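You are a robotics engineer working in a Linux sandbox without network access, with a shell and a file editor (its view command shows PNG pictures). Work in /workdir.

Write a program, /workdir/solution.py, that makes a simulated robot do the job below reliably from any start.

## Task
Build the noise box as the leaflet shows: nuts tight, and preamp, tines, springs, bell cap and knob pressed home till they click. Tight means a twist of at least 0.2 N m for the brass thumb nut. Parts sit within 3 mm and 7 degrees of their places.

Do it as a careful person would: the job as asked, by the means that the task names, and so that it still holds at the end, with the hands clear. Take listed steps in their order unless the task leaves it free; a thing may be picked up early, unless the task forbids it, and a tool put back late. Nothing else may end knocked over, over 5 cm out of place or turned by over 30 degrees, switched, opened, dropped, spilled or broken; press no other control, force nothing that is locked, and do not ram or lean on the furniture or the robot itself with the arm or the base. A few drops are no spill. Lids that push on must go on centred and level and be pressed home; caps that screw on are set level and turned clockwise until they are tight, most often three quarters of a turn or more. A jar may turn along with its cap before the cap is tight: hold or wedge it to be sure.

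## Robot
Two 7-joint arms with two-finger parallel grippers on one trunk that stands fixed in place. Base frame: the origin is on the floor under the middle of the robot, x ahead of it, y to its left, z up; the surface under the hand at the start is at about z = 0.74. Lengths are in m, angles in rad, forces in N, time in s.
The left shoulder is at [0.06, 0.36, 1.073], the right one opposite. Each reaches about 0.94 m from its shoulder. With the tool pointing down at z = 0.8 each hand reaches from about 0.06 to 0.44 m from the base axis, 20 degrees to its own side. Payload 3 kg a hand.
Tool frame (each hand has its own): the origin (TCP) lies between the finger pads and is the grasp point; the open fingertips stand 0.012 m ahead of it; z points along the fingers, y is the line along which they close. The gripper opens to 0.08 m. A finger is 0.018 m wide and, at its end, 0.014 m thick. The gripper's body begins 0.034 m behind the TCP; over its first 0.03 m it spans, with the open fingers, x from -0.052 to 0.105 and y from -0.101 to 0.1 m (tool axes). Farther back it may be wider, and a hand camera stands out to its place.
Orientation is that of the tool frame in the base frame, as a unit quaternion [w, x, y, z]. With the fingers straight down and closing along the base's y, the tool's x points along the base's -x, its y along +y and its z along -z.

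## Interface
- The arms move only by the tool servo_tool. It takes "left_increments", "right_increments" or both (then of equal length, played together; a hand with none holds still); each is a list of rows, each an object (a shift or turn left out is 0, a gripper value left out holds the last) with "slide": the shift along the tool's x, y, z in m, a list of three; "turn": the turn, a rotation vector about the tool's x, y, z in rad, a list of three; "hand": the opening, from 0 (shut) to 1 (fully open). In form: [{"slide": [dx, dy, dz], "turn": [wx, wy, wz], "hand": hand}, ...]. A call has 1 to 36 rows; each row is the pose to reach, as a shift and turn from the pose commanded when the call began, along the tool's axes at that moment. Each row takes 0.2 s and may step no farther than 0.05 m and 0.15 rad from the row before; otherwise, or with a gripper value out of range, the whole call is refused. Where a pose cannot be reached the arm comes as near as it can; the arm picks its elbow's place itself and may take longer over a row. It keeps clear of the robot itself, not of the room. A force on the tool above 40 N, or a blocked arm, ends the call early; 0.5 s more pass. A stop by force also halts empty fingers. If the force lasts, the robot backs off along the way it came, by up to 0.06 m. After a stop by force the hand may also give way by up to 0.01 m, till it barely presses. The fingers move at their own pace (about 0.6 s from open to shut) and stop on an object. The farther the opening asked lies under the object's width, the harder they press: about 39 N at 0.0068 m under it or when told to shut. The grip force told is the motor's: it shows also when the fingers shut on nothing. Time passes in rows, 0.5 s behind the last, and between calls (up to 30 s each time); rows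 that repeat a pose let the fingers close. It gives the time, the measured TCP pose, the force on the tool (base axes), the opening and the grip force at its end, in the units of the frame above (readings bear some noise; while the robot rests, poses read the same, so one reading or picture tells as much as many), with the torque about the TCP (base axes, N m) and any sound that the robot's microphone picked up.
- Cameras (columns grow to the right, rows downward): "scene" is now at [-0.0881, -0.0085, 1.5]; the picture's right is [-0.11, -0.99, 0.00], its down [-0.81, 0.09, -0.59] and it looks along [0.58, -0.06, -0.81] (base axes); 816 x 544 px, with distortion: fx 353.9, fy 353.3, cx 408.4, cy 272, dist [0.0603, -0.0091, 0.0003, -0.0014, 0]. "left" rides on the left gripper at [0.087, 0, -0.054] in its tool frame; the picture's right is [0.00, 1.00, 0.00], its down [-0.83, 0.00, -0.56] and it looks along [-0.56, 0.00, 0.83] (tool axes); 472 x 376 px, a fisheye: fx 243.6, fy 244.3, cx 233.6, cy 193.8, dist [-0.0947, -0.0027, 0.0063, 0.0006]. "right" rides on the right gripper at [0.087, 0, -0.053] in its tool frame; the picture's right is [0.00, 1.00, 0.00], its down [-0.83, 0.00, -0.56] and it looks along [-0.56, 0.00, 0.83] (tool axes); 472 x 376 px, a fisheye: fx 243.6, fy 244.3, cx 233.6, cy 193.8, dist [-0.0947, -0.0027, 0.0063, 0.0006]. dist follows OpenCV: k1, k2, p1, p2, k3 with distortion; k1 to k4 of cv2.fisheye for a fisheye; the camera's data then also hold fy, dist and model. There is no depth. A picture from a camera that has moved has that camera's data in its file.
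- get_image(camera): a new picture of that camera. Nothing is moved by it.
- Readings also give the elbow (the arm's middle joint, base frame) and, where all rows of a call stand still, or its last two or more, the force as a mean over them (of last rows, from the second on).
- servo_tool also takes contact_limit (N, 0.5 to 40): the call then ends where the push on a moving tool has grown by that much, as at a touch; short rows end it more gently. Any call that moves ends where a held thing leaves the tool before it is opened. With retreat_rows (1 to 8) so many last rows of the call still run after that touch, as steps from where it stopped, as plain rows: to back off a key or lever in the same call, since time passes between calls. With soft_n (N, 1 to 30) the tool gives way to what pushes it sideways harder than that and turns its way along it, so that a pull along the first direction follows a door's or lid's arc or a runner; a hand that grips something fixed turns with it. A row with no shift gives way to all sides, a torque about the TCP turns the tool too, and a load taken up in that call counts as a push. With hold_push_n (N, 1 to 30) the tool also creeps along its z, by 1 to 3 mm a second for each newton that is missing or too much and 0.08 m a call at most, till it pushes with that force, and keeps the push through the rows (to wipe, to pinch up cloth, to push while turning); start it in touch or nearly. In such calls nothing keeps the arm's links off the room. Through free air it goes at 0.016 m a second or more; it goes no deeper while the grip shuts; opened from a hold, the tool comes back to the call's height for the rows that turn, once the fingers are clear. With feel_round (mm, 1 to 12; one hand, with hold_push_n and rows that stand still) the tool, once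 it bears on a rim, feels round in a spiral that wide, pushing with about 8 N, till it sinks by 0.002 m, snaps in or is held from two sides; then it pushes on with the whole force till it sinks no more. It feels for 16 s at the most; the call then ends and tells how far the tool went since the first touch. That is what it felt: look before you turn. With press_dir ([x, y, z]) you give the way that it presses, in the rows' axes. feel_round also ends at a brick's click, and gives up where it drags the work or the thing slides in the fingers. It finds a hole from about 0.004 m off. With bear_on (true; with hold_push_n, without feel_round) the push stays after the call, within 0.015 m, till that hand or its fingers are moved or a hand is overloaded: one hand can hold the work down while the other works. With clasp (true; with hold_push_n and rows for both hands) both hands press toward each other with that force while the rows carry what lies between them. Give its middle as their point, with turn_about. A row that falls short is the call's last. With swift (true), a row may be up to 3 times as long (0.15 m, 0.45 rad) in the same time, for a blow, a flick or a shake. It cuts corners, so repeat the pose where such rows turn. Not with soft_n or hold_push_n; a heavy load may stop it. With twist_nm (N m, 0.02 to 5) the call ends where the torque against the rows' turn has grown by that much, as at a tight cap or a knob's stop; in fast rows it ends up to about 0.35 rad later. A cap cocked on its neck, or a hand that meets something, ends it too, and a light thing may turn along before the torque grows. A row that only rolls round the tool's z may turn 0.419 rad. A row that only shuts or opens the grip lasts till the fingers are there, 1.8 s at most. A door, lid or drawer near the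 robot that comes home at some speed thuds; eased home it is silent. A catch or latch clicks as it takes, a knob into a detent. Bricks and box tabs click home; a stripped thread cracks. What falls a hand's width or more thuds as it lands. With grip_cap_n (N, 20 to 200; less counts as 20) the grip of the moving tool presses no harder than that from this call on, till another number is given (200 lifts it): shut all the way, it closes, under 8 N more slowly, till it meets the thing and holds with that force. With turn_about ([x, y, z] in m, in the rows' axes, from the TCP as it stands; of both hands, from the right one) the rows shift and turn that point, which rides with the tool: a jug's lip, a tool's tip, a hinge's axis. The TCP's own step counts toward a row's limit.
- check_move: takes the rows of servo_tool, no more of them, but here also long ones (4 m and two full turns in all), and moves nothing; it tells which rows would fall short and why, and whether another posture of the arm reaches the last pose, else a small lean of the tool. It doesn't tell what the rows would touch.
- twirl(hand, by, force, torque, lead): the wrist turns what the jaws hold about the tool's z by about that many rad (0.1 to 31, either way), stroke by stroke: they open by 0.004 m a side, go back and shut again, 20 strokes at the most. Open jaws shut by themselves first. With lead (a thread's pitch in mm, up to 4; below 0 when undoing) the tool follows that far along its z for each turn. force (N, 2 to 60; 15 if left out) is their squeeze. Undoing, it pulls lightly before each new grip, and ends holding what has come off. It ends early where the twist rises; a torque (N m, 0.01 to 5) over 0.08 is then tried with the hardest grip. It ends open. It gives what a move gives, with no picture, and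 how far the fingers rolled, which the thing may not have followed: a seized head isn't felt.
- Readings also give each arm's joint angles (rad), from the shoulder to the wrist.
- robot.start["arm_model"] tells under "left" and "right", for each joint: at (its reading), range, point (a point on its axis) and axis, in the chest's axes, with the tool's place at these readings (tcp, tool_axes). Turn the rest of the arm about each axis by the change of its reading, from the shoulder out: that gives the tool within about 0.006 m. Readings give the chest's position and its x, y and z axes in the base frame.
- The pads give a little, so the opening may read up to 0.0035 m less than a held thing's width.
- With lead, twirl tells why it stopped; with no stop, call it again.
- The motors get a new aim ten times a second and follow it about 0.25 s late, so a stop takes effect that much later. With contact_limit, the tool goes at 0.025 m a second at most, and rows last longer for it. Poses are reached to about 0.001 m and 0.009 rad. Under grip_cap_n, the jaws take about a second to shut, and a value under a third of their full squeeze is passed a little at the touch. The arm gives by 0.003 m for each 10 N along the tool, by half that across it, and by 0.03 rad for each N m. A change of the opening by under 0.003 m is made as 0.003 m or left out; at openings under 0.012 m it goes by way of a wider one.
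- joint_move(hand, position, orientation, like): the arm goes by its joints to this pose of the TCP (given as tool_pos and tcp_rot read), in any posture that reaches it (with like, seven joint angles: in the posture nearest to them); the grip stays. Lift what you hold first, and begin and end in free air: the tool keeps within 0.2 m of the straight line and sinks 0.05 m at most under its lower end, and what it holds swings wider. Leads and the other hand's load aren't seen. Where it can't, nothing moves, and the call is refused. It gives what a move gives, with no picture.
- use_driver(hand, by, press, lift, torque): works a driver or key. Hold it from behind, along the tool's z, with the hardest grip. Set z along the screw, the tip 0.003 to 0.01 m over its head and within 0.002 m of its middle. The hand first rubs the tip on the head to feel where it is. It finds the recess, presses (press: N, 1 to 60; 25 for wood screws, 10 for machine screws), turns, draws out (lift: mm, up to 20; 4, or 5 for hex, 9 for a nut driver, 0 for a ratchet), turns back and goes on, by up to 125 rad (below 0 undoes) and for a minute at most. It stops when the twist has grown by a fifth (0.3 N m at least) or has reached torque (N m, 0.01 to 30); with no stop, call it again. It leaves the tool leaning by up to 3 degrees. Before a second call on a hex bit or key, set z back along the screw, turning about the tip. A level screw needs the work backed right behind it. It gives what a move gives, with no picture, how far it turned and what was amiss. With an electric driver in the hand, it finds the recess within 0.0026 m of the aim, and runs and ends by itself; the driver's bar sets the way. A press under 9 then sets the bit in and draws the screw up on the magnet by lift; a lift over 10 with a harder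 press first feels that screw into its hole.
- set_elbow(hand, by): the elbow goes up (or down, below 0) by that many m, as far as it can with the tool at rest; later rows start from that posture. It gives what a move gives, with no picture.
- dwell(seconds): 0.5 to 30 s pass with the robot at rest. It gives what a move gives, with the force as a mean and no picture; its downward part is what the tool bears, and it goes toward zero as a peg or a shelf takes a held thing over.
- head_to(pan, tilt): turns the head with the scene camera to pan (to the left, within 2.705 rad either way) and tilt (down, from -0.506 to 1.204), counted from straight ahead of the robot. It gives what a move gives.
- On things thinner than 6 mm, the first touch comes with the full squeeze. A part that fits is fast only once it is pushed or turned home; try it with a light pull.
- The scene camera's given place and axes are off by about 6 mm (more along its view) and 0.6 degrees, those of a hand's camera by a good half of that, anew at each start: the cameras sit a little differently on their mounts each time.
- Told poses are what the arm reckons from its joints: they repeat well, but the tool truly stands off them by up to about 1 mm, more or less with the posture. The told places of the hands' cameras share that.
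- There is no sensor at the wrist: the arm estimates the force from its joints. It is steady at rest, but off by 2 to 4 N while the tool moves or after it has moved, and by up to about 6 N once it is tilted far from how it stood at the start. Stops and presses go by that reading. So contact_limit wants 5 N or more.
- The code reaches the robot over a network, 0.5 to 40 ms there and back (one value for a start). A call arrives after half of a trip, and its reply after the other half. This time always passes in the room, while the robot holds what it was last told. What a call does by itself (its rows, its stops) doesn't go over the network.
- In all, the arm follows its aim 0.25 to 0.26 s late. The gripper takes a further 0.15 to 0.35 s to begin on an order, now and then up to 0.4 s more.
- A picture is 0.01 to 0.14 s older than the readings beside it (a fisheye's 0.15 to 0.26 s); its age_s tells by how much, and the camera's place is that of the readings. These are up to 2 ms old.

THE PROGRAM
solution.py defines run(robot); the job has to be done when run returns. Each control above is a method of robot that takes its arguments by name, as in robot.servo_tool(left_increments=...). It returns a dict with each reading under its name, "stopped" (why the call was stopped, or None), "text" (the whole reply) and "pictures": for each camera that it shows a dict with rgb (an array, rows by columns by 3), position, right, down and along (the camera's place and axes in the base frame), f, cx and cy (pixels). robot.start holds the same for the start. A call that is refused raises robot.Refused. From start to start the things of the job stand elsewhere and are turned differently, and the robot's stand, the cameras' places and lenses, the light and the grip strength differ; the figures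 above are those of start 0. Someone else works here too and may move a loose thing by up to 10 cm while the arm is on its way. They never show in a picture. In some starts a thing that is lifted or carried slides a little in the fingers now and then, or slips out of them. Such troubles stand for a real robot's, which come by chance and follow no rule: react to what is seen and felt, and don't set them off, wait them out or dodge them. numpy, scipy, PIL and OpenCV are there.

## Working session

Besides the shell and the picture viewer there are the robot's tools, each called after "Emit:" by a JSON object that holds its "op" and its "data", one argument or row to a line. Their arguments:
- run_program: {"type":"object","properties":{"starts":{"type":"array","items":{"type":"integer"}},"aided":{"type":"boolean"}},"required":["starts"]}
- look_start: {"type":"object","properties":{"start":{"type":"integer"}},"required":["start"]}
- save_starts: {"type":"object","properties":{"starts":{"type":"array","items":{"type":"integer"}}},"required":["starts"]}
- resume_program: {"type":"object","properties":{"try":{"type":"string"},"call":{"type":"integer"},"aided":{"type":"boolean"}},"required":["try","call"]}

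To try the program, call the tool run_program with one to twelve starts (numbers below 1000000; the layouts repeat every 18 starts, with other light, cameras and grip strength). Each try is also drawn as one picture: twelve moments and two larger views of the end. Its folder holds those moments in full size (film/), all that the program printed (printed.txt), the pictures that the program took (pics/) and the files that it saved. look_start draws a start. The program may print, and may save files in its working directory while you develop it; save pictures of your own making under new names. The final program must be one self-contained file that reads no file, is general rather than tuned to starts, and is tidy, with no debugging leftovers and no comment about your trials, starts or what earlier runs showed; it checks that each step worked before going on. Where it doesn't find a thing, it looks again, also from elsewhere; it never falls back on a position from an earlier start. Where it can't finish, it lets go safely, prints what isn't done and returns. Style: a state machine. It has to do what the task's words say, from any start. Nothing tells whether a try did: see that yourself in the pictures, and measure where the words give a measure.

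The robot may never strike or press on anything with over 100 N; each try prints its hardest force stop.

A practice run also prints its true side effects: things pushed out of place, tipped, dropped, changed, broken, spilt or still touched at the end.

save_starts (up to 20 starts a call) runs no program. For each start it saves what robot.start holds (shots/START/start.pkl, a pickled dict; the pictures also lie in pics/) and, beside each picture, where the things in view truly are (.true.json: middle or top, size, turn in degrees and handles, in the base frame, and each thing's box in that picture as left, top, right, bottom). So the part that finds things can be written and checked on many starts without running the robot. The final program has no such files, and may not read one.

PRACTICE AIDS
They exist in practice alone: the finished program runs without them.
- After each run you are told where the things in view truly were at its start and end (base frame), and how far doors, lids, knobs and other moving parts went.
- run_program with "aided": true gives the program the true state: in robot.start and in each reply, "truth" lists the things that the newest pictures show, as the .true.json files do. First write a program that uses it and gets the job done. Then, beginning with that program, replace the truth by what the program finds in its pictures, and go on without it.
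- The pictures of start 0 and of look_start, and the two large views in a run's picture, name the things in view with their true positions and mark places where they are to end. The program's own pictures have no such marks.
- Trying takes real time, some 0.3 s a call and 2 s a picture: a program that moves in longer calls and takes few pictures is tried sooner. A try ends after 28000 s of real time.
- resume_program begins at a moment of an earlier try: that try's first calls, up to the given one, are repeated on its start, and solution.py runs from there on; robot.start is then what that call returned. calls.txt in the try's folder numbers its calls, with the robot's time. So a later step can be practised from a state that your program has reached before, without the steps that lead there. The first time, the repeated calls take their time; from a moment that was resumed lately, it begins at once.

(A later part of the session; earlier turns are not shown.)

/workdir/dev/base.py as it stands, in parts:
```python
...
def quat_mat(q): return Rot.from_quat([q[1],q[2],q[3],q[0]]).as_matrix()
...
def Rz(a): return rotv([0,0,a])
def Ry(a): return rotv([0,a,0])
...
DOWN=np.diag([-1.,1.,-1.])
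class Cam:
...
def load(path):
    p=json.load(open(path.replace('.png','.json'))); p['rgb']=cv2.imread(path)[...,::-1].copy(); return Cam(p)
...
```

Emit:
{"op": "run_program", "data": {
  "starts": [0]
}}

```text
start 0: the program ran to its end; ended at 25 s after 30 calls; force stops 0; side effects: none; picture: runs/003_start0/film.png
truly, at the start (base frame, m): teal microphone puck middle [0.29, 0.179, 0.761], turned 25.0 degrees; block battery middle [0.318, 0.125, 0.757], turned -5.0 degrees; soundboard middle [0.526, 0.152, 0.776], turned 161.0 degrees; copper bell middle [0.376, -0.413, 0.758], turned 14.0 degrees; green preamp block middle [0.28, -0.034, 0.758], turned 116.0 degrees; brass thumb nut middle [0.285, -0.204, 0.756], turned -92.0 degrees; brass thumb nut middle [0.622, -0.058, 0.747], turned 118.0 degrees; brass thumb nut middle [0.289, -0.411, 0.756], turned 64.0 degrees; brass thumb nut middle [0.312, -0.364, 0.756], turned -102.0 degrees; coil spring middle [0.633, -0.252, 0.75], turned 131.0 degrees; coil spring middle [0.465, -0.383, 0.778], turned -89.0 degrees; coil spring middle [0.465, -0.441, 0.778], turned -89.0 degrees; red tine middle [0.547, -0.43, 0.809], turned -95.0 degrees; orange tine middle [0.547, -0.31, 0.804], turned -92.0 degrees; yellow tine middle [0.547, -0.51, 0.799], turned -89.0 degrees; green tine middle [0.547, -0.35, 0.794], turned -94.0 degrees
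truly, at the end (base frame, m): teal microphone puck middle [0.29, 0.179, 0.761], turned 25.0 degrees; block battery middle [0.318, 0.125, 0.757], turned -5.0 degrees; soundboard middle [0.526, 0.152, 0.776], turned 161.0 degrees; copper bell middle [0.376, -0.413, 0.758], turned 14.0 degrees; green preamp block middle [0.28, -0.034, 0.758], turned 116.0 degrees; brass thumb nut middle [0.285, -0.204, 0.756], turned -92.0 degrees; brass thumb nut middle [0.622, -0.058, 0.747], turned 118.0 degrees; brass thumb nut middle [0.289, -0.411, 0.756], turned 64.0 degrees; brass thumb nut middle [0.312, -0.364, 0.756], turned -102.0 degrees; coil spring middle [0.633, -0.252, 0.75], turned 131.0 degrees; coil spring middle [0.465, -0.383, 0.778], turned -89.0 degrees; coil spring middle [0.465, -0.441, 0.778], turned -89.0 degrees; red tine middle [0.547, -0.43, 0.809], turned -95.0 degrees; orange tine middle [0.547, -0.31, 0.804], turned -92.0 degrees; yellow tine middle [0.547, -0.51, 0.799], turned -89.0 degrees; green tine middle [0.547, -0.35, 0.794], turned -94.0 degrees
, 0.9102]
left_tcp_rot: [0.366, -0.001, 0.931, 0.001]
left_contact_force: [1.7, 0.1, 0.5]
left_torque: [0.08, 0.12, -0.18]
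left_opening: 0.0801
left_gripper_force: 0.0
left_joint angles: [1.145, 0.723, -0.637, 1.817, -0.592, 0.157, 1.323]
left_elbow: [0.2109,
0.89 -0.07 [1.7, 0.1, 0.5] []
short 0.018318600529766402 clock: 19.9
left_tool_pos: [0.6747, -0.1417, 0.9101]
left_tcp_rot: [0.366, -0.001, 0.931, 0.001]
left_contact_force: [2.3, -0.5, 0.1]
left_torque: [0.1, 0.11, -0.18]
left_opening: 0.0801
left_gripper_force: 0.0
left_joint angles: [1.127, 0.845, -0.525, 1.541, -0.494, 0.346, 1.293]
left_elbow: [0.219
0.89 -0.16 [2.3, -0.5, 0.1] []
short 0.020020535880779265 clock: 21.1
left_tool_pos: [0.6749, -0.23, 0.9105]
left_tcp_rot: [0.365, -0.001, 0.931, 0.001]
left_contact_force: [2.5, 1.1, -0.8]
left_torque: [-0.07, 0.04, -0.15]
left_opening: 0.0801
left_gripper_force: 0.0
left_joint angles: [1.087, 1.045, -0.433, 1.124, -0.401, 0.583, 1.241]
left_elbow: [0.235
0.89 -0.25 [2.5, 1.1, -0.8] []
short 0.018443782869975948 clock: 22.8
left_tool_pos: [0.5494, -0.1016, 1.0691]
left_tcp_rot: [0.366, 0.001, 0.93, -0.002]
left_contact_force: [2.0, 0.6, 1.5]
left_torque: [0.12, 0.04, -0.21]
left_opening: 0.0801
left_gripper_force: 0.0
left_joint angles: [1.466, 0.25, -0.691, 1.991, -0.768, 0.546, 1.417]
left_elbow: [0.127, 
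short 0.018413581943772087 clock: 25.3
left_tool_pos: [0.3993, 0.3184, 1.0501]
left_tcp_rot: [0.003, 0.003, 1.0, -0.003]
left_contact_force: [0.1, -2.3, 0.9]
left_torque: [0.46, -0.12, 0.0]
left_opening: 0.0801
left_gripper_force: 0.1
left_joint angles: [1.038, -0.941, -0.829, 2.683, -0.667, 1.272, 0.684]
left_elbow: [-0.0001
clock: 21.1
left_tool_pos: [0.6749, -0.23, 0.9105]
left_tcp_rot: [0.365, -0.001, 0.931, 0.001]
left_contact_force: [2.5, 1.1, -0.8]
left_torque: [-0.07, 0.04, -0.15]
left_opening: 0.0801
left_gripper_force: 0.0
left_joint angles: [1.087, 1.045, -0.433, 1.124, -0.401, 0.583, 1.241]
left_elbow: [0.235, 0.101, 1.1672]
right_tool_pos: [0.3494, -0.5996, 1.0498]
right_tcp_rot: [-0.001, 0.0, 1.0, 0.0]
right_contact_force: [1.7, -0.6, 0.0]
right_torque: [0.23, 0.26, -0.01]
right_opening: 0.0801
right_gripper_force: 0.1
right_joint angles: [-0.499, -0.517, -0.185, 2.634, -0.108, 1.021, -0.604]
right_elbow: [-0.022, -0.332, 1.388]
left joints allow a turn about the tool's z of: [5.061, -1.222]
chest position: [0.0001, 0.0001, 1.0731]
chest axes: [[1.0, 0.0, 0.0], [0.0, 1.0, -0.0002], [0.0, 0.0002, 1.0]]
head pan, tilt: [-0.11, 0.944]
```

```bash
cd /workdir; ls runs/003_start0 runs/003_start0/pics; head -c 1500 runs/003_start0/printed.txt; head -c 1500 runs/003_start0/calls.txt; python3 -c "
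import cv2,numpy as np,glob
fs=sorted(glob.glob('runs/003_start0/pics/*left.png'))
print(fs)
ims=[cv2.imread(f)[::-1,::-1] for f in fs][-12:]
cv2.imwrite('tmp/a.png',np.vstack([np.hstack(ims[r*4:r*4+4]) for r in range(3)]))
"
```

```text
runs/003_start0:
calls.txt
film
film.png
pics
printed.txt
solution.py

runs/003_start0/pics:
000_left.json
000_left.png
000_right.json
000_right.png
000_scene.json
000_scene.png
003_left.json
003_left.png
005_left.json
005_left.png
008_left.json
008_left.png
010_left.json
010_left.png
012_left.json
012_left.png
015_left.json
015_left.png
017_left.json
017_left.png
019_left.json
019_left.png
021_left.json
021_left.png
024_left.json
024_left.png
026_left.json
026_left.png
028_left.json
028_left.png
030_left.json
030_left.png
034_scene.json
034_scene.png
1.06 0.02 [1.2, -1.9, 1.9] []
1.06 -0.07 [1.2, -1.8, -0.1] []
1.06 -0.16 [-0.2, 0.4, 0.0] []
short 0.01890145761639297 clock: 8.9
left_tool_pos: [0.7207, -0.2311, 1.0798]
left_tcp_rot: [0.366, 0.0, 0.931, -0.001]
left_contact_force: [1.9, -0.2, -0.1]
left_torque: [-0.03, -0.01, 0.01]
left_opening: 0.0801
left_gripper_force: 0.1
left_joint angles: [0.908, 1.134, -0.311, 0.504, -0.302, 1.012, 0.944]
left_elbow: [0.276
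1.06 -0.25 [1.9, -0.2, -0.1] []
short 0.01843736904424493 clock: 11.3
left_tool_pos: [0.6944, 0.0384, 0.9893]
left_tcp_rot: [0.366, 0.001, 0.93, -0.002]
left_contact_force: [2.0, -1.5, -0.6]
left_torque: [0.12, -0.02, 0.1]
left_opening: 0.0801
left_gripper_force: 0.1
left_joint angles: [1.031, 0.475, -0.635, 1.972, -0.648, 0.138, 1.159]
left_elbow: [0.2069
0.97 0.02 [2.0, -1.5, -0.6] []
short 0.0190096773458775 clock: 12.4
left_tool_pos: [0.6956, -0.051, 0.9892]
left_tcp_rot: [0.366, 0.0, 0.931, 0.0]
left_contact_force: [2.0, 0.0, -0.3]
left_torque: [-0.09, -0.03, -0.17]
left_opening: 0.0801
left_gripper_force: 0.2
left_joint angles: [1.054, 0.588, -0.541, 1.761, -0.555, 0.295, 1.169]
left_elbow: [0.213, 0
0.97 -0.07 [2.0, 0.0, -0.3] []
short 0.018816548529738433 clock: 13.7
left_tool_pos: [0.6947, -0.1412, 0.9896]
left_tcp_rot: [0.366, 0.0, 0.931, 0.0]
left_contact_force: [0.8, -1.1, 1.9]
left_torque: [0.19, 0.12, -0.15]
left_opening: 0.0801
left_gripper_force: 0.1
left_joint angles: [1.059, 0.742, -0.461, 1.475, -0.468, 0.468, 1.164]
left_elbow: [0.2231, 0
0.97 1 1.2 s servo_tool
2 2.9 s servo_tool
3 3.0 s get_image
4 4.5 s servo_tool
5 4.5 s get_image
6 5.7 s servo_tool
7 5.7 s get_image
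8 6.8 s servo_tool
9 6.8 s get_image
10 8.9 s servo_tool
11 9.0 s get_image
12 11.3 s servo_tool
13 11.3 s get_image
14 12.4 s servo_tool
15 12.4 s get_image
16 13.7 s servo_tool
17 13.7 s get_image
18 15.6 s servo_tool
19 15.6 s get_image
20 17.7 s servo_tool
21 17.8 s get_image
22 18.7 s servo_tool
23 18.7 s get_image
24 19.9 s servo_tool
25 19.9 s get_image
26 21.1 s servo_tool
27 21.1 s get_image
28 22.8 s servo_tool
29 25.3 s servo_tool
30 25.4 s get_image
['runs/003_start0/pics/000_left.png', 'runs/003_start0/pics/003_left.png', 'runs/003_start0/pics/005_left.png', 'runs/003_start0/pics/008_left.png', 'runs/003_start0/pics/010_left.png', 'runs/003_start0/pics/012_left.png', 'runs/003_start0/pics/015_left.png', 'runs/003_start0/pics/017_left.png', 'runs/003_start0/pics/019_left.png', 'runs/003_start0/pics/021_left.png', 'runs/003_start0/pics/024_left.png', 'runs/003_start0/pics/026_left.png', 'runs/003_start0/pics/028_left.png', 'runs/003_start0/pics/030_left.png']
```

View /workdir/tmp/a.png

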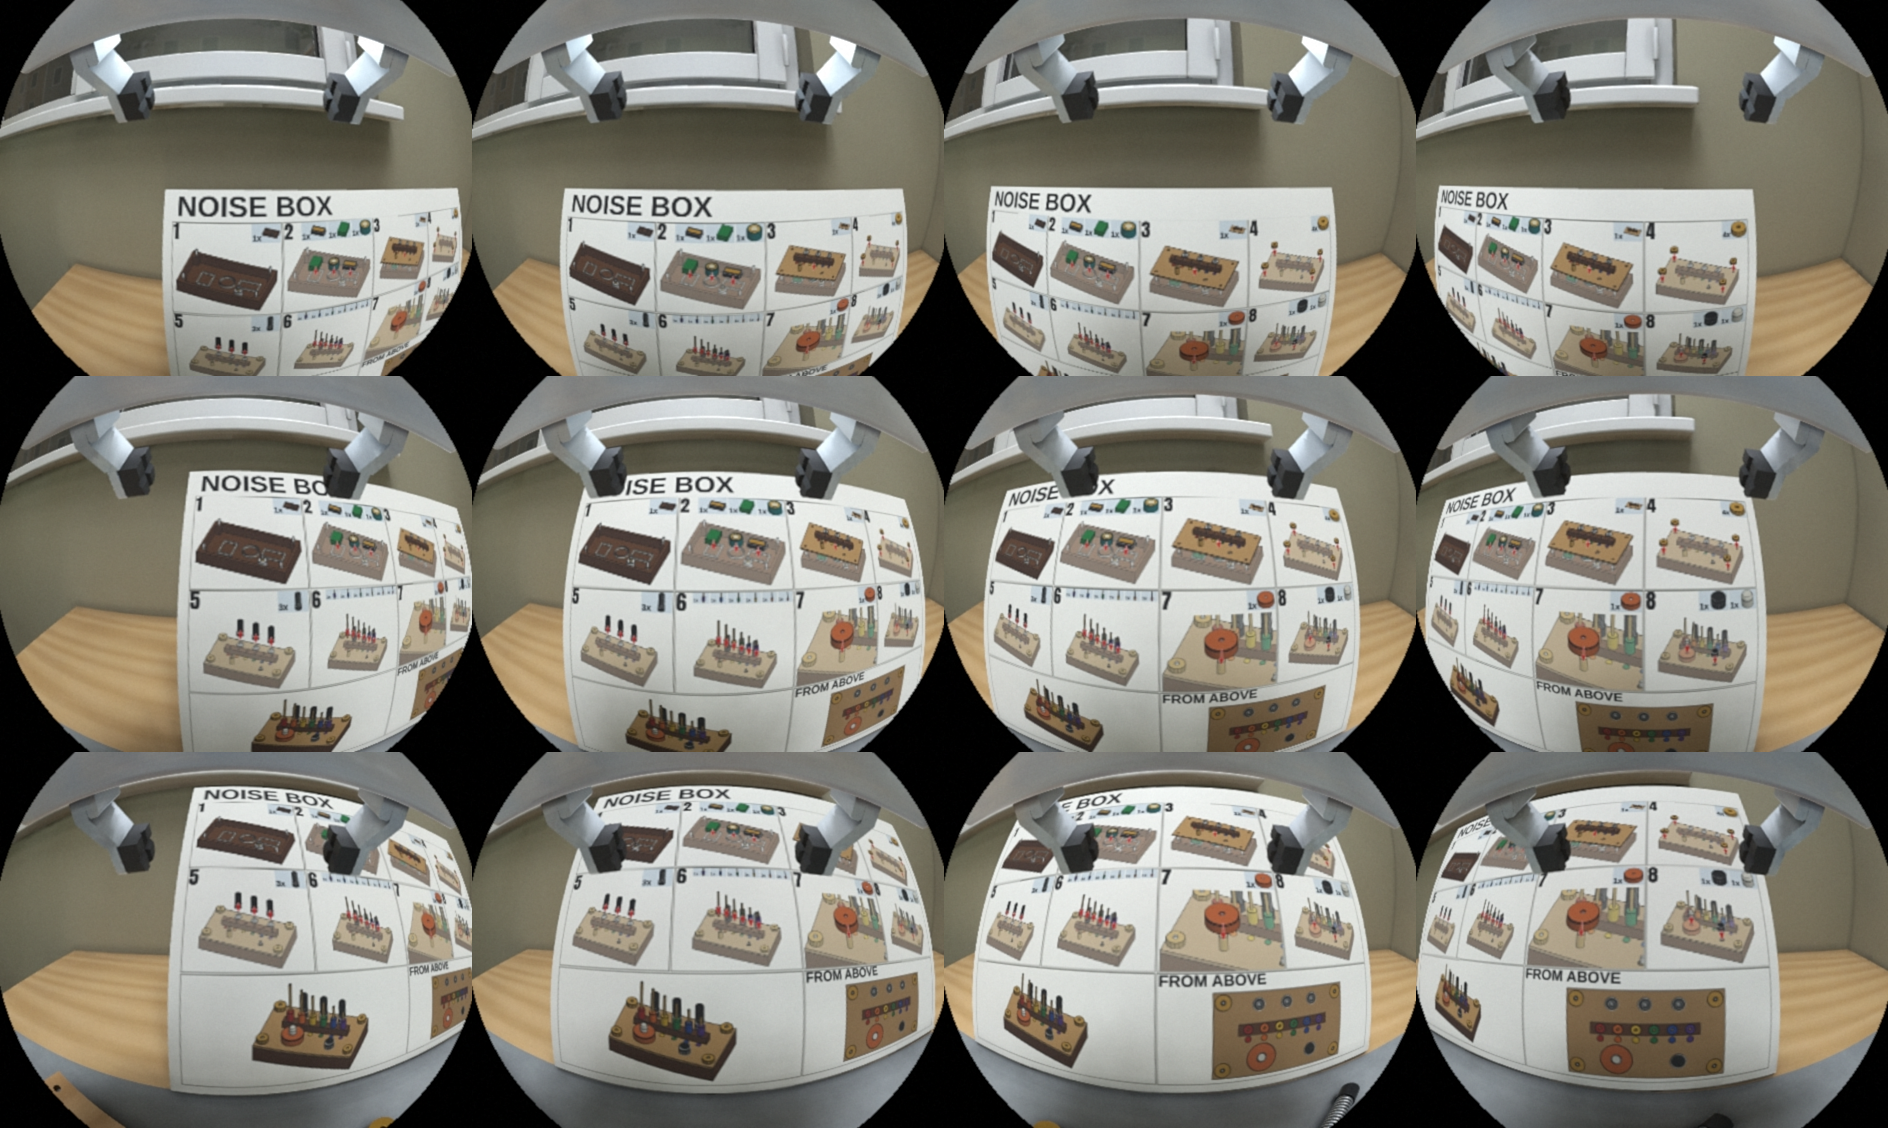

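```bash
cd /workdir; python3 -c "
import cv2,numpy as np,glob
fs=sorted(glob.glob('runs/003_start0/pics/*left.png'))
ims=[cv2.imread(f)[::-1,::-1] for f in fs][-12:]
def c(i,x,y,w=160,h=120): return cv2.resize(ims[i][y:y+h,x:x+w],None,fx=4,fy=4,interpolation=cv2.INTER_LANCZOS4)
cv2.imwrite('tmp/a.png',np.vstack([np.hstack([c(4,170,110),c(5,185,110),c(6,195,110)]),np.hstack([c(7,205,110),c(8,170,110),c(9,185,110)]),np.hstack([c(10,195,110),c(11,205,110),c(9,120,215)])]))
cv2.imwrite('tmp/b.png',cv2.resize(ims[11][215:340,130:330],None,fx=5,fy=5,interpolation=cv2.INTER_LANCZOS4))
"
```

```text
(no output)
```

View /workdir/tmp/a.png

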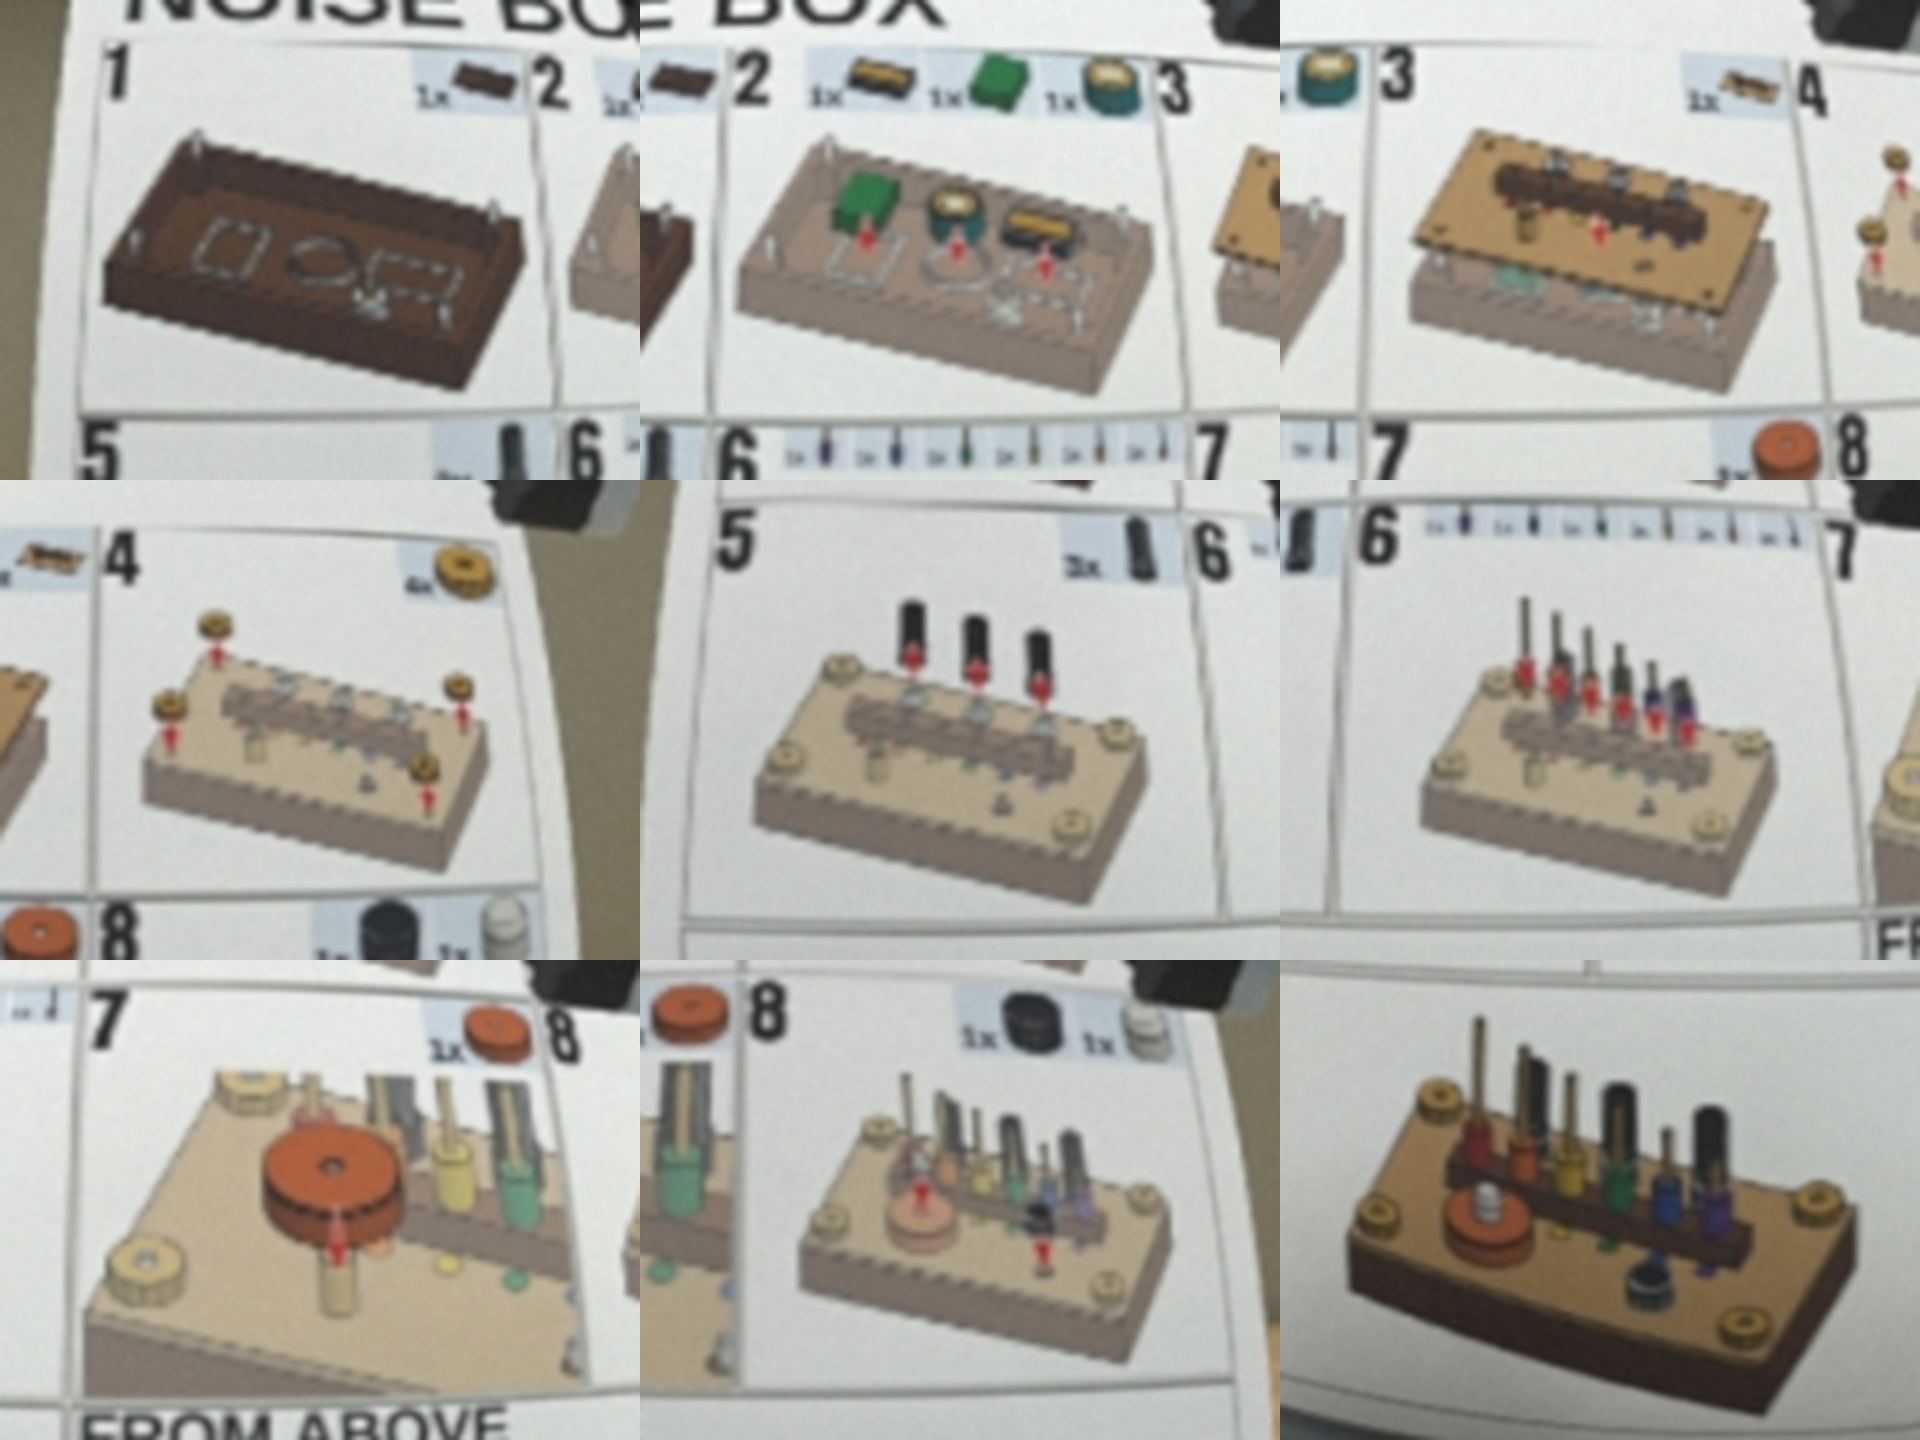

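View /workdir/tmp/b.png

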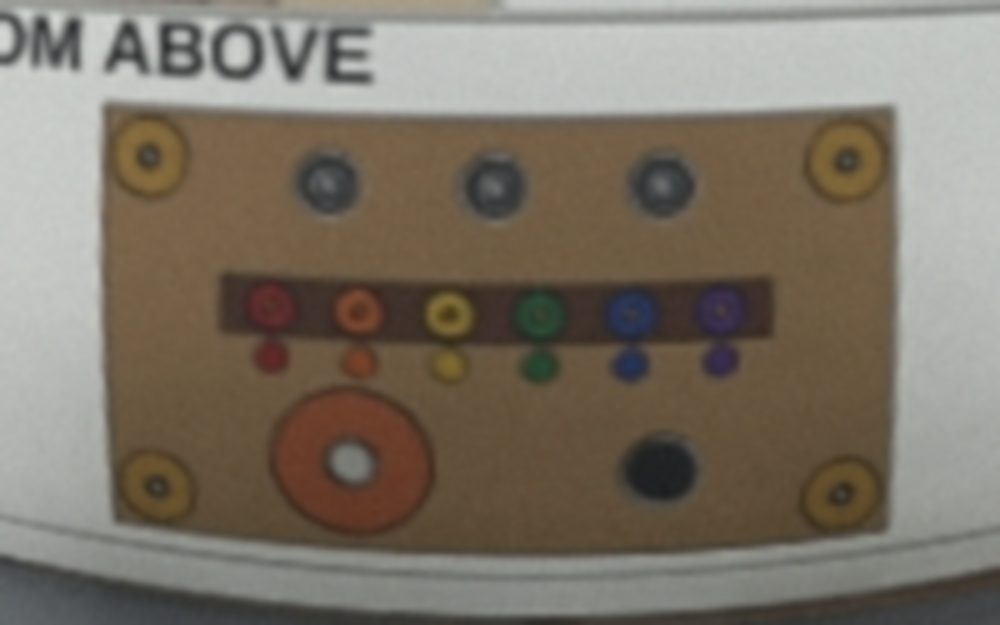

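```bash
cd /workdir && cat > dev/mv.py <<'E'
class Arm:
    def __init__(s,robot,side):
        s.robot=robot; s.side=side; s.take(robot.start)
    def take(s,r):
        s.r=r; s.p=np.array(r[s.side+'_tool_pos']); s.R=quat_mat(r[s.side+'_tcp_rot'])
        s.f=np.array(r[s.side+'_contact_force']); s.w=r[s.side+'_opening']; s.q=np.array(r[s.side+'_joint angles'])
    def go(s,p,R=None,hand=None,step=0.045,hold=0,**kw):
        p=np.array(p,float); R=s.R if R is None else R
        while True:
            dp=s.R.T@(p-s.p); dw=Rot.from_matrix(s.R.T@R).as_rotvec()
            n=max(1,math.ceil(max(np.linalg.norm(dp)/step,np.linalg.norm(dw)/0.14)))
            m=min(n,36-hold)
            rows=[{'slide':list(dp*(i+1)/n),'turn':list(dw*(i+1)/n)} for i in range(m)]
            rows+=[dict(rows[-1]) for _ in range(hold)]
            if hand is not None:
                for r in rows: r['hand']=hand
            r=s.robot.servo_tool(**{s.side+'_increments':rows},**kw)
            s.take(r)
            if r['stopped']:
                print('stopped',r['stopped']); return r
            if m==n:
                e=np.linalg.norm(p-s.p)
                if e>0.003: print('short',e,p,r['text'][-300:])
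                return r
    def cam_at(s,c,R):
        return s.go(np.array(c)-R@np.array([0.087,0,-0.054]),R)
    def shot(s,tag=''):
        r=s.robot.get_image(camera=s.side); s.take(r)
        LOG.append((tag,s.side,r)); return Cam(r['pictures'][s.side])
LOG=[]
def dump(): pickle.dump(LOG,open('log.pkl','wb'))
E
cat > dev/x2.py <<'E'
def run(robot):
    L=Arm(robot,'left'); Rr=Arm(robot,'right')
    def around(A,tag,p,yaws,h):
        for y in yaws:
            A.go([p[0],p[1],h],Rz(y)@DOWN,hold=2); A.shot(tag)
    Rr.go([0.35,-0.55,1.05])
    around(L,'board',(0.526,0.152),[0.8,0,-0.8,-1.6,-2.4,-3.2],0.85)
    L.go([0.526,0.152,0.9],Rz(-1.6)@DOWN)
    around(L,'puck',(0.29,0.179),[-2.4,-1.2],0.80)
    around(L,'batt',(0.318,0.125),[-1.2,-2.4],0.80)
    around(L,'preamp',(0.28,-0.034),[-2.4,-1.2,0],0.80)
    L.go([0.3,0,0.95]); L.go([0.4,0.35,1.0],DOWN)
    Rr.go([0.465,-0.14,1.0],DOWN)
    around(Rr,'case',(0.465,-0.14),[-0.8,0,0.8,1.6,2.4,3.1],0.84)
    Rr.go([0.4,-0.2,0.92],Rz(1.6)@DOWN)
    Rr.go([0.285,-0.204,0.92],Rz(1.6)@DOWN)
    around(Rr,'nut',(0.285,-0.204),[1.6,0],0.79)
    around(Rr,'cap',(0.268,-0.365),[0,1.6],0.80)
    around(Rr,'bell',(0.376,-0.413),[1.6,0],0.81)
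    Rr.go([0.4,-0.45,0.9])
    around(Rr,'knob',(0.46,-0.5),[0],0.84)
    around(Rr,'spring',(0.465,-0.41),[0],0.84)
    Rr.go([0.5,-0.41,0.9])
    around(Rr,'rack',(0.547,-0.41),[0,1.6],0.89)
    Rr.go([0.6,-0.25,0.9])
    around(Rr,'lying',(0.61,-0.25),[1.6,0.5],0.83)
    Rr.go([0.45,-0.2,0.95],DOWN)
    Rr.go([0.45,-0.1,0.95],DOWN)
    # look at the right hand from the left one
    R=Rz(-np.pi/2)@Ry(-0.97)@DOWN
    L.cam_at([0.43,0.22,1.0],R); L.shot('hand'); 
    Rr.go([0.45,-0.1,0.95],DOWN,hand=0.0,hold=4); Rr.shot('shut'); L.shot('hand')
    Rr.go([0.45,-0.03,0.95],Rz(np.pi/2)@DOWN,hand=0.0,hold=4); L.shot('hand')
    Rr.go([0.45,-0.03,0.95],Rz(np.pi/2)@DOWN,hand=1.0,hold=4); L.shot('hand')
    dump()
E
cat dev/base.py dev/mv.py dev/x2.py > solution.py
```

```text
(no output)
```

Emit:
{"op": "run_program", "data": {
  "starts": [0],
  "aided": true
}}

```text
start 0: the program crashed; ended at 3 s after 3 calls; force stops 0; side effects: none; picture: runs/004_start0/film.png
truly, at the start (base frame, m): teal microphone puck middle [0.29, 0.179, 0.761], turned 25.0 degrees; block battery middle [0.318, 0.125, 0.757], turned -5.0 degrees; soundboard middle [0.526, 0.152, 0.776], turned 161.0 degrees; copper bell middle [0.376, -0.413, 0.758], turned 14.0 degrees; green preamp block middle [0.28, -0.034, 0.758], turned 116.0 degrees; brass thumb nut middle [0.285, -0.204, 0.756], turned -92.0 degrees; brass thumb nut middle [0.622, -0.058, 0.747], turned 118.0 degrees; brass thumb nut middle [0.289, -0.411, 0.756], turned 64.0 degrees; brass thumb nut middle [0.312, -0.364, 0.756], turned -102.0 degrees; coil spring middle [0.633, -0.252, 0.75], turned 131.0 degrees; coil spring middle [0.465, -0.383, 0.778], turned -89.0 degrees; coil spring middle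 [0.465, -0.441, 0.778], turned -89.0 degrees; red tine middle [0.547, -0.43, 0.809], turned -95.0 degrees; orange tine middle [0.547, -0.31, 0.804], turned -92.0 degrees; yellow tine middle [0.547, -0.51, 0.799], turned -89.0 degrees; green tine middle [0.547, -0.35, 0.794], turned -94.0 degrees
truly, at the end (base frame, m): teal microphone puck middle [0.29, 0.179, 0.761], turned 25.0 degrees; block battery middle [0.318, 0.125, 0.757], turned -5.0 degrees; soundboard middle [0.526, 0.152, 0.776], turned 161.0 degrees; copper bell middle [0.376, -0.413, 0.758], turned 14.0 degrees; green preamp block middle [0.28, -0.034, 0.758], turned 116.0 degrees; brass thumb nut middle [0.285, -0.204, 0.756], turned -92.0 degrees; brass thumb nut middle [0.622, -0.058, 0.747], turned 118.0 degrees; brass thumb nut middle [0.289, -0.411, 0.756], turned 64.0 degrees; brass thumb nut middle [0.312, -0.364, 0.756], turned -102.0 degrees; coil spring middle [0.633, -0.252, 0.75], turned 131.0 degrees; coil spring middle [0.465, -0.383, 0.778], turned -89.0 degrees; coil spring middle [0.465, -0.441, 0.778], turned -89.0 degrees; red tine middle [0.547, -0.43, 0.809], turned -95.0 degrees; orange tine middle [0.547, -0.31, 0.804], turned -92.0 degrees; yellow tine middle [0.547, -0.51, 0.799], turned -89.0 degrees; green tine middle [0.547, -0.35, 0.794], turned -94.0 degrees
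Traceback (most recent call last):
  File "solution.py", line 96, in run
    around(L,'board',(0.526,0.152),[0.8,0,-0.8,-1.6,-2.4,-3.2],0.85)
    ~~~~~~^^^^^^^^^^^^^^^^^^^^^^^^^^^^^^^^^^^^^^^^^^^^^^^^^^^^^^^^^^
  File "solution.py", line 94, in around
    A.go([p[0],p[1],h],Rz(y)@DOWN,hold=2); A.shot(tag)
                                           ~~~~~~^^^^^
  File "solution.py", line 86, in shot
    r=s.robot.get_image(camera=s.side); s.take(r)
                                        ~~~~~~^^^
  File "solution.py", line 63, in take
    s.r=r; s.p=np.array(r[s.side+'_tool_pos']); s.R=quat_mat(r[s.side+'_tcp_rot'])
                        ~^^^^^^^^^^^^^^^^^^^^
KeyError: 'left_tool_pos'
```

```bash
cd /workdir; ls runs/ runs/004*
```

```text
runs/:
002_start1
003_start0
004_start0

runs/004_start0:
calls.txt
film
film.png
pics
printed.txt
solution.py
```

```bash
cd /workdir && sed -i "s/r=s.robot.get_image(camera=s.side); s.take(r)/r=s.robot.get_image(camera=s.side); r['state']=s.r/" dev/mv.py && cat dev/base.py dev/mv.py dev/x2.py > solution.py
```

```text
(no output)
```

Emit:
{"op": "run_program", "data": {
  "starts": [0],
  "aided": true
}}

```text
start 0: the program ran to its end; ended at 90 s after 83 calls; force stops 0; side effects: none; picture: runs/005_start0/film.png
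truly, at the start (base frame, m): teal microphone puck middle [0.29, 0.179, 0.761], turned 25.0 degrees; block battery middle [0.318, 0.125, 0.757], turned -5.0 degrees; soundboard middle [0.526, 0.152, 0.776], turned 161.0 degrees; copper bell middle [0.376, -0.413, 0.758], turned 14.0 degrees; green preamp block middle [0.28, -0.034, 0.758], turned 116.0 degrees; brass thumb nut middle [0.285, -0.204, 0.756], turned -92.0 degrees; brass thumb nut middle [0.622, -0.058, 0.747], turned 118.0 degrees; brass thumb nut middle [0.289, -0.411, 0.756], turned 64.0 degrees; brass thumb nut middle [0.312, -0.364, 0.756], turned -102.0 degrees; coil spring middle [0.633, -0.252, 0.75], turned 131.0 degrees; coil spring middle [0.465, -0.383, 0.778], turned -89.0 degrees; coil spring middle [0.465, -0.441, 0.778], turned -89.0 degrees; red tine middle [0.547, -0.43, 0.809], turned -95.0 degrees; orange tine middle [0.547, -0.31, 0.804], turned -92.0 degrees; yellow tine middle [0.547, -0.51, 0.799], turned -89.0 degrees; green tine middle [0.547, -0.35, 0.794], turned -94.0 degrees
truly, at the end (base frame, m): teal microphone puck middle [0.29, 0.179, 0.761], turned 25.0 degrees; block battery middle [0.318, 0.125, 0.757], turned -5.0 degrees; soundboard middle [0.526, 0.152, 0.776], turned 161.0 degrees; copper bell middle [0.376, -0.413, 0.758], turned 14.0 degrees; green preamp block middle [0.28, -0.034, 0.758], turned 116.0 degrees; brass thumb nut middle [0.285, -0.204, 0.756], turned -92.0 degrees; brass thumb nut middle [0.622, -0.058, 0.747], turned 118.0 degrees; brass thumb nut middle [0.289, -0.411, 0.756], turned 64.0 degrees; brass thumb nut middle [0.312, -0.364, 0.756], turned -102.0 degrees; coil spring middle [0.633, -0.252, 0.75], turned 131.0 degrees;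 coil spring middle [0.465, -0.383, 0.778], turned -89.0 degrees; coil spring middle [0.465, -0.441, 0.778], turned -89.0 degrees; red tine middle [0.547, -0.43, 0.809], turned -95.0 degrees; orange tine middle [0.547, -0.31, 0.804], turned -92.0 degrees; yellow tine middle [0.547, -0.51, 0.799], turned -89.0 degrees; green tine middle [0.547, -0.35, 0.794], turned -94.0 degrees
0.0], [0.0001, 0.0, 1.0]]
head pan, tilt: [-0.11, 0.944]
short 0.12000133332592601 [ 0.285 -0.204  0.79 ] s far as the arm can: row 1 (row 1: the arm would meet the robot's body; short by 0.009 m and 0.122 rad)
right joints allow a turn about the tool's z of: [2.443, 0.0]
chest position: [0.0, -0.0001, 1.0728]
chest axes: [[1.0, 0.0, 0.0], [0.0, 1.0, 0.0], [0.0, 0.0, 1.0]]
head pan, tilt: [-0.11, 0.944]
short 0.19536611784032562 [ 0.268 -0.365  0.8  ] as far as the arm can: row 1 (row 1: the arm would meet the robot's body; short by 0.016 m and 0.14 rad)
right joints allow a turn about the tool's z of: [2.443, 0.0]
chest position: [0.0, -0.0001, 1.0728]
chest axes: [[1.0, 0.0, 0.0], [0.0, 1.0, 0.0], [0.0, 0.0, 1.0]]
head pan, tilt: [-0.11, 0.944]
short 0.19536611784032562 [ 0.268 -0.365  0.8  ]  as far as the arm can: row 1 (row 1: the arm would meet the robot's body; short by 0.039 m and 0.0 rad)
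right joints allow a turn about the tool's z of: [2.443, 0.0]
chest position: [0.0, -0.0001, 1.0728]
chest axes: [[1.0, 0.0, 0.0], [0.0, 1.0, 0.0], [0.0, 0.0, 1.0]]
head pan, tilt: [-0.11, 0.944]
short 0.24873262753406516 [ 0.376 -0.413  0.81 ]  as far as the arm can: row 1 (row 1: the arm would meet the robot's body; short by 0.041 m and 0.0 rad)
right joints allow a turn about the tool's z of: [2.443, 0.0]
chest position: [0.0, -0.0001, 1.0728]
chest axes: [[1.0, 0.0, 0.0], [0.0, 1.0, 0.0], [0.0, 0.0, 1.0]]
head pan, tilt: [-0.11, 0.944]
short 0.24873262753406516 [ 0.376 -0.413  0.81 ] as far as the arm can: row 1 (row 1: the arm would meet the robot's body; short by 0.021 m and 0.14 rad)
right joints allow a turn about the tool's z of: [2.443, 0.0]
chest position: [0.0, -0.0001, 1.0728]
chest axes: [[1.0, 0.0, 0.0], [0.0, 1.0, 0.0], [0.0, 0.0, 1.0]]
head pan, tilt: [-0.11, 0.944]
short 0.2715446924541152 [ 0.4  -0.45  0.9 ]  as far as the arm can: row 1 (row 1: the arm would meet the robot's body; short by 0.039 m and 0.0 rad)
right joints allow a turn about the tool's z of: [2.443, 0.0]
chest position: [0.0, -0.0001, 1.0728]
chest axes: [[1.0, 0.0, 0.0], [0.0, 1.0, 0.0], [0.0, 0.0, 1.0]]
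head pan, tilt: [-0.11, 0.944]
short 0.34950422028925493 [ 0.46 -0.5   0.84] s far as the arm can: row 1 (row 1: the arm would meet the robot's body; short by 0.028 m and 0.122 rad)
right joints allow a turn about the tool's z of: [2.443, 0.0]
chest position: [0.0, -0.0001, 1.0728]
chest axes: [[1.0, 0.0, 0.0], [0.0, 1.0, 0.0], [0.0, 0.0, 1.0]]
head pan, tilt: [-0.11, 0.944]
```

```bash
cd /workdir; ls runs/ runs/005*
```

```text
runs/:
002_start1
003_start0
004_start0
005_start0

runs/005_start0:
calls.txt
film
film.png
log.pkl
pics
printed.txt
solution.py
```

```bash
cd /workdir; grep -E "^(short|stopped)" runs/005_start0/printed.txt | cut -c1-200 | head -5; python3 - <<'E'
import pickle,numpy as np,cv2
L=pickle.load(open('runs/005_start0/log.pkl','rb'))
for i,(tag,side,r) in enumerate(L):
    s=r['state']; print(i,tag,side,s[side+'_tool_pos'],s[side+'_joint angles'],s[side+'_elbow'],s[side+'_contact_force'])
print(L[0][2].keys(), L[0][2]['text']); print(L[0][2]['state'].keys())
print(set(t['name'] for l in L for t in l[2]['truth']))
print(L[0][2]['truth'][:1])
def g(idx,c,name,f=1.35):
    ims=[cv2.resize(L[i][2]['pictures'][L[i][1]]['rgb'][::-1,::-1,::-1],None,fx=f,fy=f,interpolation=cv2.INTER_CUBIC) for i in idx]
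    while len(ims)%c: ims.append(ims[0]*0)
    cv2.imwrite(name,np.vstack([np.hstack(ims[k:k+c]) for k in range(0,len(ims),c)]))
g([0,1,2,3,4,5],3,'tmp/a.png')
g([6,8,9,10,12,13,14,16,17],3,'tmp/b.png')
E
```

```text
short 0.11990133443794528 [ 0.285 -0.204  0.79 ]  the arm can: row 1 (row 1: the arm would meet the robot's body; short by 0.034 m and 0.0 rad)
short 0.12000133332592601 [ 0.285 -0.204  0.79 ] s far as the arm can: row 1 (row 1: the arm would meet the robot's body; short by 0.009 m and 0.122 rad)
short 0.19536611784032562 [ 0.268 -0.365  0.8  ] as far as the arm can: row 1 (row 1: the arm would meet the robot's body; short by 0.016 m and 0.14 rad)
short 0.19536611784032562 [ 0.268 -0.365  0.8  ]  as far as the arm can: row 1 (row 1: the arm would meet the robot's body; short by 0.039 m and 0.0 rad)
short 0.24873262753406516 [ 0.376 -0.413  0.81 ]  as far as the arm can: row 1 (row 1: the arm would meet the robot's body; short by 0.041 m and 0.0 rad)
0 board left [0.5257, 0.152, 0.8497] [0.565, 0.281, -0.136, 2.363, 0.075, 0.501, 1.168] [0.2058, 0.281, 1.3539] [-1.3, -1.8, 1.1]
1 board left [0.5261, 0.1522, 0.8503] [0.428, 0.276, -0.007, 2.365, 0.003, 0.497, 0.414] [0.2112, 0.2921, 1.3552] [-1.1, -0.1, 1.1]
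2 board left [0.5264, 0.1517, 0.8506] [0.293, 0.279, 0.12, 2.363, -0.07, 0.501, -0.323] [0.216, 0.303, 1.354] [0.3, 0.0, -0.7]
3 board left [0.5258, 0.1522, 0.8497] [0.15, 0.288, 0.255, 2.361, -0.14, 0.508, -1.084] [0.221, 0.3149, 1.3532] [-0.1, -1.6, 0.4]
4 board left [0.5255, 0.1513, 0.8502] [0.01, 0.3, 0.389, 2.36, -0.225, 0.515, -1.827] [0.2262, 0.3272, 1.3521] [0.8, -1.5, 0.3]
5 board left [0.5263, 0.1523, 0.8497] [-0.099, 0.319, 0.489, 2.354, -0.302, 0.522, -2.564] [0.231, 0.3381, 1.35] [-1.7, 0.3, 1.0]
6 puck left [0.2902, 0.1786, 0.7992] [0.213, 0.063, 0.337, 3.012, -0.408, 0.075, -1.443] [0.1491, 0.3132, 1.384] [0.1, -0.5, 1.0]
7 puck left [0.2903, 0.1785, 0.8002] [0.391, 0.051, 0.223, 3.026, -0.168, 0.065, -0.419] [0.1419, 0.3061, 1.385] [-1.2, -1.6, 0.1]
8 batt left [0.318, 0.1253, 0.7995] [0.466, 0.141, 0.216, 2.861, -0.209, 0.145, -0.314] [0.1631, 0.2879, 1.3748] [-0.5, 1.8, 1.8]
9 batt left [0.3179, 0.1254, 0.8007] [0.246, 0.148, 0.401, 2.852, -0.33, 0.164, -1.426] [0.17, 0.2992, 1.374] [-0.1, -0.5, 1.0]
10 preamp left [0.2797, -0.0337, 0.7994] [0.585, 0.337, 0.403, 2.529, -0.422, 0.325, -1.031] [0.189, 0.2361, 1.3462] [1.7, -1.1, 2.6]
11 preamp left [0.2799, -0.0342, 0.8003] [0.834, 0.309, 0.192, 2.539, -0.206, 0.304, 0.01] [0.165, 0.221, 1.349] [1.0, -0.2, -0.8]
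12 preamp left [0.2803, -0.0339, 0.8004] [1.077, 0.3, -0.014, 2.545, 0.024, 0.297, 1.042] [0.143, 0.2091, 1.3497] [1.7, -2.1, 0.9]
13 case right [0.4653, -0.1405, 0.8395] [-0.061, 0.236, 0.513, 2.525, -0.283, 0.422, 1.497] [0.2058, -0.328, 1.3631] [1.1, 1.2, 0.0]
14 case right [0.4655, -0.1396, 0.8398] [-0.218, 0.265, 0.66, 2.517, -0.384, 0.442, 0.78] [0.2129, -0.3421, 1.3609] [0.5, -0.2, 0.3]
15 case right [0.4654, -0.1408, 0.8404] [-0.36, 0.3, 0.787, 2.505, -0.48, 0.475, 0.035] [0.22, -0.3578, 1.3581] [-0.1, -0.2, 0.8]
16 case right [0.4646, -0.14, 0.8401] [-0.531, 0.37, 0.939, 2.498, -0.635, 0.501, -0.649] [0.2309, -0.3829, 1.35] [-0.5, -0.1, -0.3]
17 case right [0.465, -0.1396, 0.8396] [-0.663, 0.469, 1.061, 2.475, -0.81, 0.579, -1.335] [0.245, -0.4129, 1.3369] [0.1, 1.1, -2.9]
18 case right [0.4648, -0.1404, 0.84] [-0.759, 0.565, 1.15, 2.459, -0.93, 0.656, -1.958] [0.255, -0.4411, 1.3221] [-0.4, -0.9, -1.9]
19 nut right [0.2846, -0.2044, 0.9099] [-1.78, 0.867, 2.112, 3.033, -0.962, 0.929, -0.358] [0.0849, -0.5841, 1.3101] [0.3, -1.0, -1.4]
20 nut right [0.2846, -0.2044, 0.91] [-1.782, 0.866, 2.114, 3.033, -0.96, 0.927, -0.349] [0.084, -0.5831, 1.3099] [0.3, -1.1, -1.8]
21 cap right [0.2846, -0.2044, 0.91] [-1.782, 0.866, 2.114, 3.033, -0.96, 0.927, -0.349] [0.084, -0.5831, 1.3099] [0.4, -1.3, -1.7]
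22 cap right [0.2846, -0.2044, 0.91] [-1.782, 0.866, 2.114, 3.033, -0.96, 0.927, -0.349] [0.084, -0.5831, 1.3099] [0.4, -1.3, -1.8]
23 bell right [0.2846, -0.2044, 0.91] [-1.782, 0.866, 2.114, 3.033, -0.96, 0.927, -0.349] [0.084, -0.5831, 1.3099] [0.4, -1.2, -1.6]
24 bell right [0.2846, -0.2044, 0.91] [-1.782, 0.866, 2.114, 3.033, -0.96, 0.927, -0.349] [0.084, -0.5831, 1.3099] [0.4, -1.2, -1.7]
25 knob right [0.2854, -0.2052, 0.909] [-1.785, 0.862, 2.108, 3.033, -0.963, 0.923, -0.346] [0.0839, -0.5831, 1.311] [0.1, -0.9, -1.9]
26 spring right [0.4647, -0.4103, 0.8399] [-1.468, 0.353, 1.206, 2.648, -0.759, 0.49, 0.415] [0.1509, -0.4878, 1.3589] [-0.5, -0.7, 0.1]
27 rack right [0.5473, -0.4089, 0.8895] [-1.347, 0.415, 1.21, 2.4, -0.634, 0.689, 0.346] [0.169, -0.4931, 1.3502] [0.2, 0.3, 0.2]
28 rack right [0.5466, -0.4108, 0.8907] [-1.496, 0.702, 1.372, 2.363, -0.958, 0.881, -1.049] [0.1569, -0.5701, 1.304] [-1.0, -0.5, -1.0]
29 lying right [0.61, -0.2496, 0.8299] [-0.864, 0.867, 1.086, 2.093, -1.051, 0.892, -0.749] [0.288, -0.515, 1.2481] [-1.3, -0.4, -0.7]
30 lying right [0.6103, -0.2501, 0.83] [-0.75, 0.726, 0.946, 2.115, -0.892, 0.766, 0.279] [0.2851, -0.4789, 1.277] [-0.9, 1.5, -0.3]
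31 hand left [0.4289, 0.1257, 1.043] [1.583, -1.136, -1.377, 2.761, -0.396, 0.436, -1.018] [0.144, 0.6389, 1.22] [0.8, 1.4, -1.3]
32 shut right [0.4496, -0.1001, 0.9497] [-1.178, 0.253, 1.756, 2.464, -0.365, 0.759, 0.855] [0.16, -0.3879, 1.3831] [-0.2, 0.5, -2.0]
33 hand left [0.4289, 0.1257, 1.043] [1.583, -1.136, -1.377, 2.761, -0.396, 0.436, -1.018] [0.144, 0.6389, 1.22] [0.8, 1.4, -1.3]
34 hand left [0.4289, 0.1257, 1.043] [1.583, -1.136, -1.377, 2.761, -0.396, 0.436, -1.018] [0.144, 0.6389, 1.22] [0.8, 1.4, -1.3]
35 hand left [0.4289, 0.1257, 1.043] [1.583, -1.136, -1.377, 2.761, -0.396, 0.436, -1.018] [0.144, 0.6389, 1.22] [0.8, 1.4, -1.3]
dict_keys(['stopped', 'text', 'taken', 'truth', 'pictures', 'state']) taken
dict_keys(['stopped', 'text', 'clock', 'left_tool_pos', 'left_tcp_rot', 'left_contact_force', 'left_mean force', 'left_torque', 'left_opening', 'left_gripper_force', 'left_joint angles', 'left_elbow', 'right_tool_pos', 'right_tcp_rot', 'right_contact_force', 'right_mean force', 'right_torque', 'right_opening', 'right_gripper_force', 'right_joint angles', 'right_elbow', "left joints allow a turn about the tool's z of", 'chest position', 'chest axes', 'head pan, tilt', 'truth', 'pictures'])
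{'block battery', 'red tine', 'orange tine', 'copper bell', 'yellow tine', 'green tine', 'soundboard', 'coil spring', 'green preamp block', 'teal microphone puck', 'brass thumb nut'}
[{'name': 'teal microphone puck', 'centre': [0.29, 0.179, 0.761], 'size': [0.036, 0.036, 0.024], 'yaw': 25.0, 'tilt': 0, 'foot_top_z': [0.749, 0.773]}]
```

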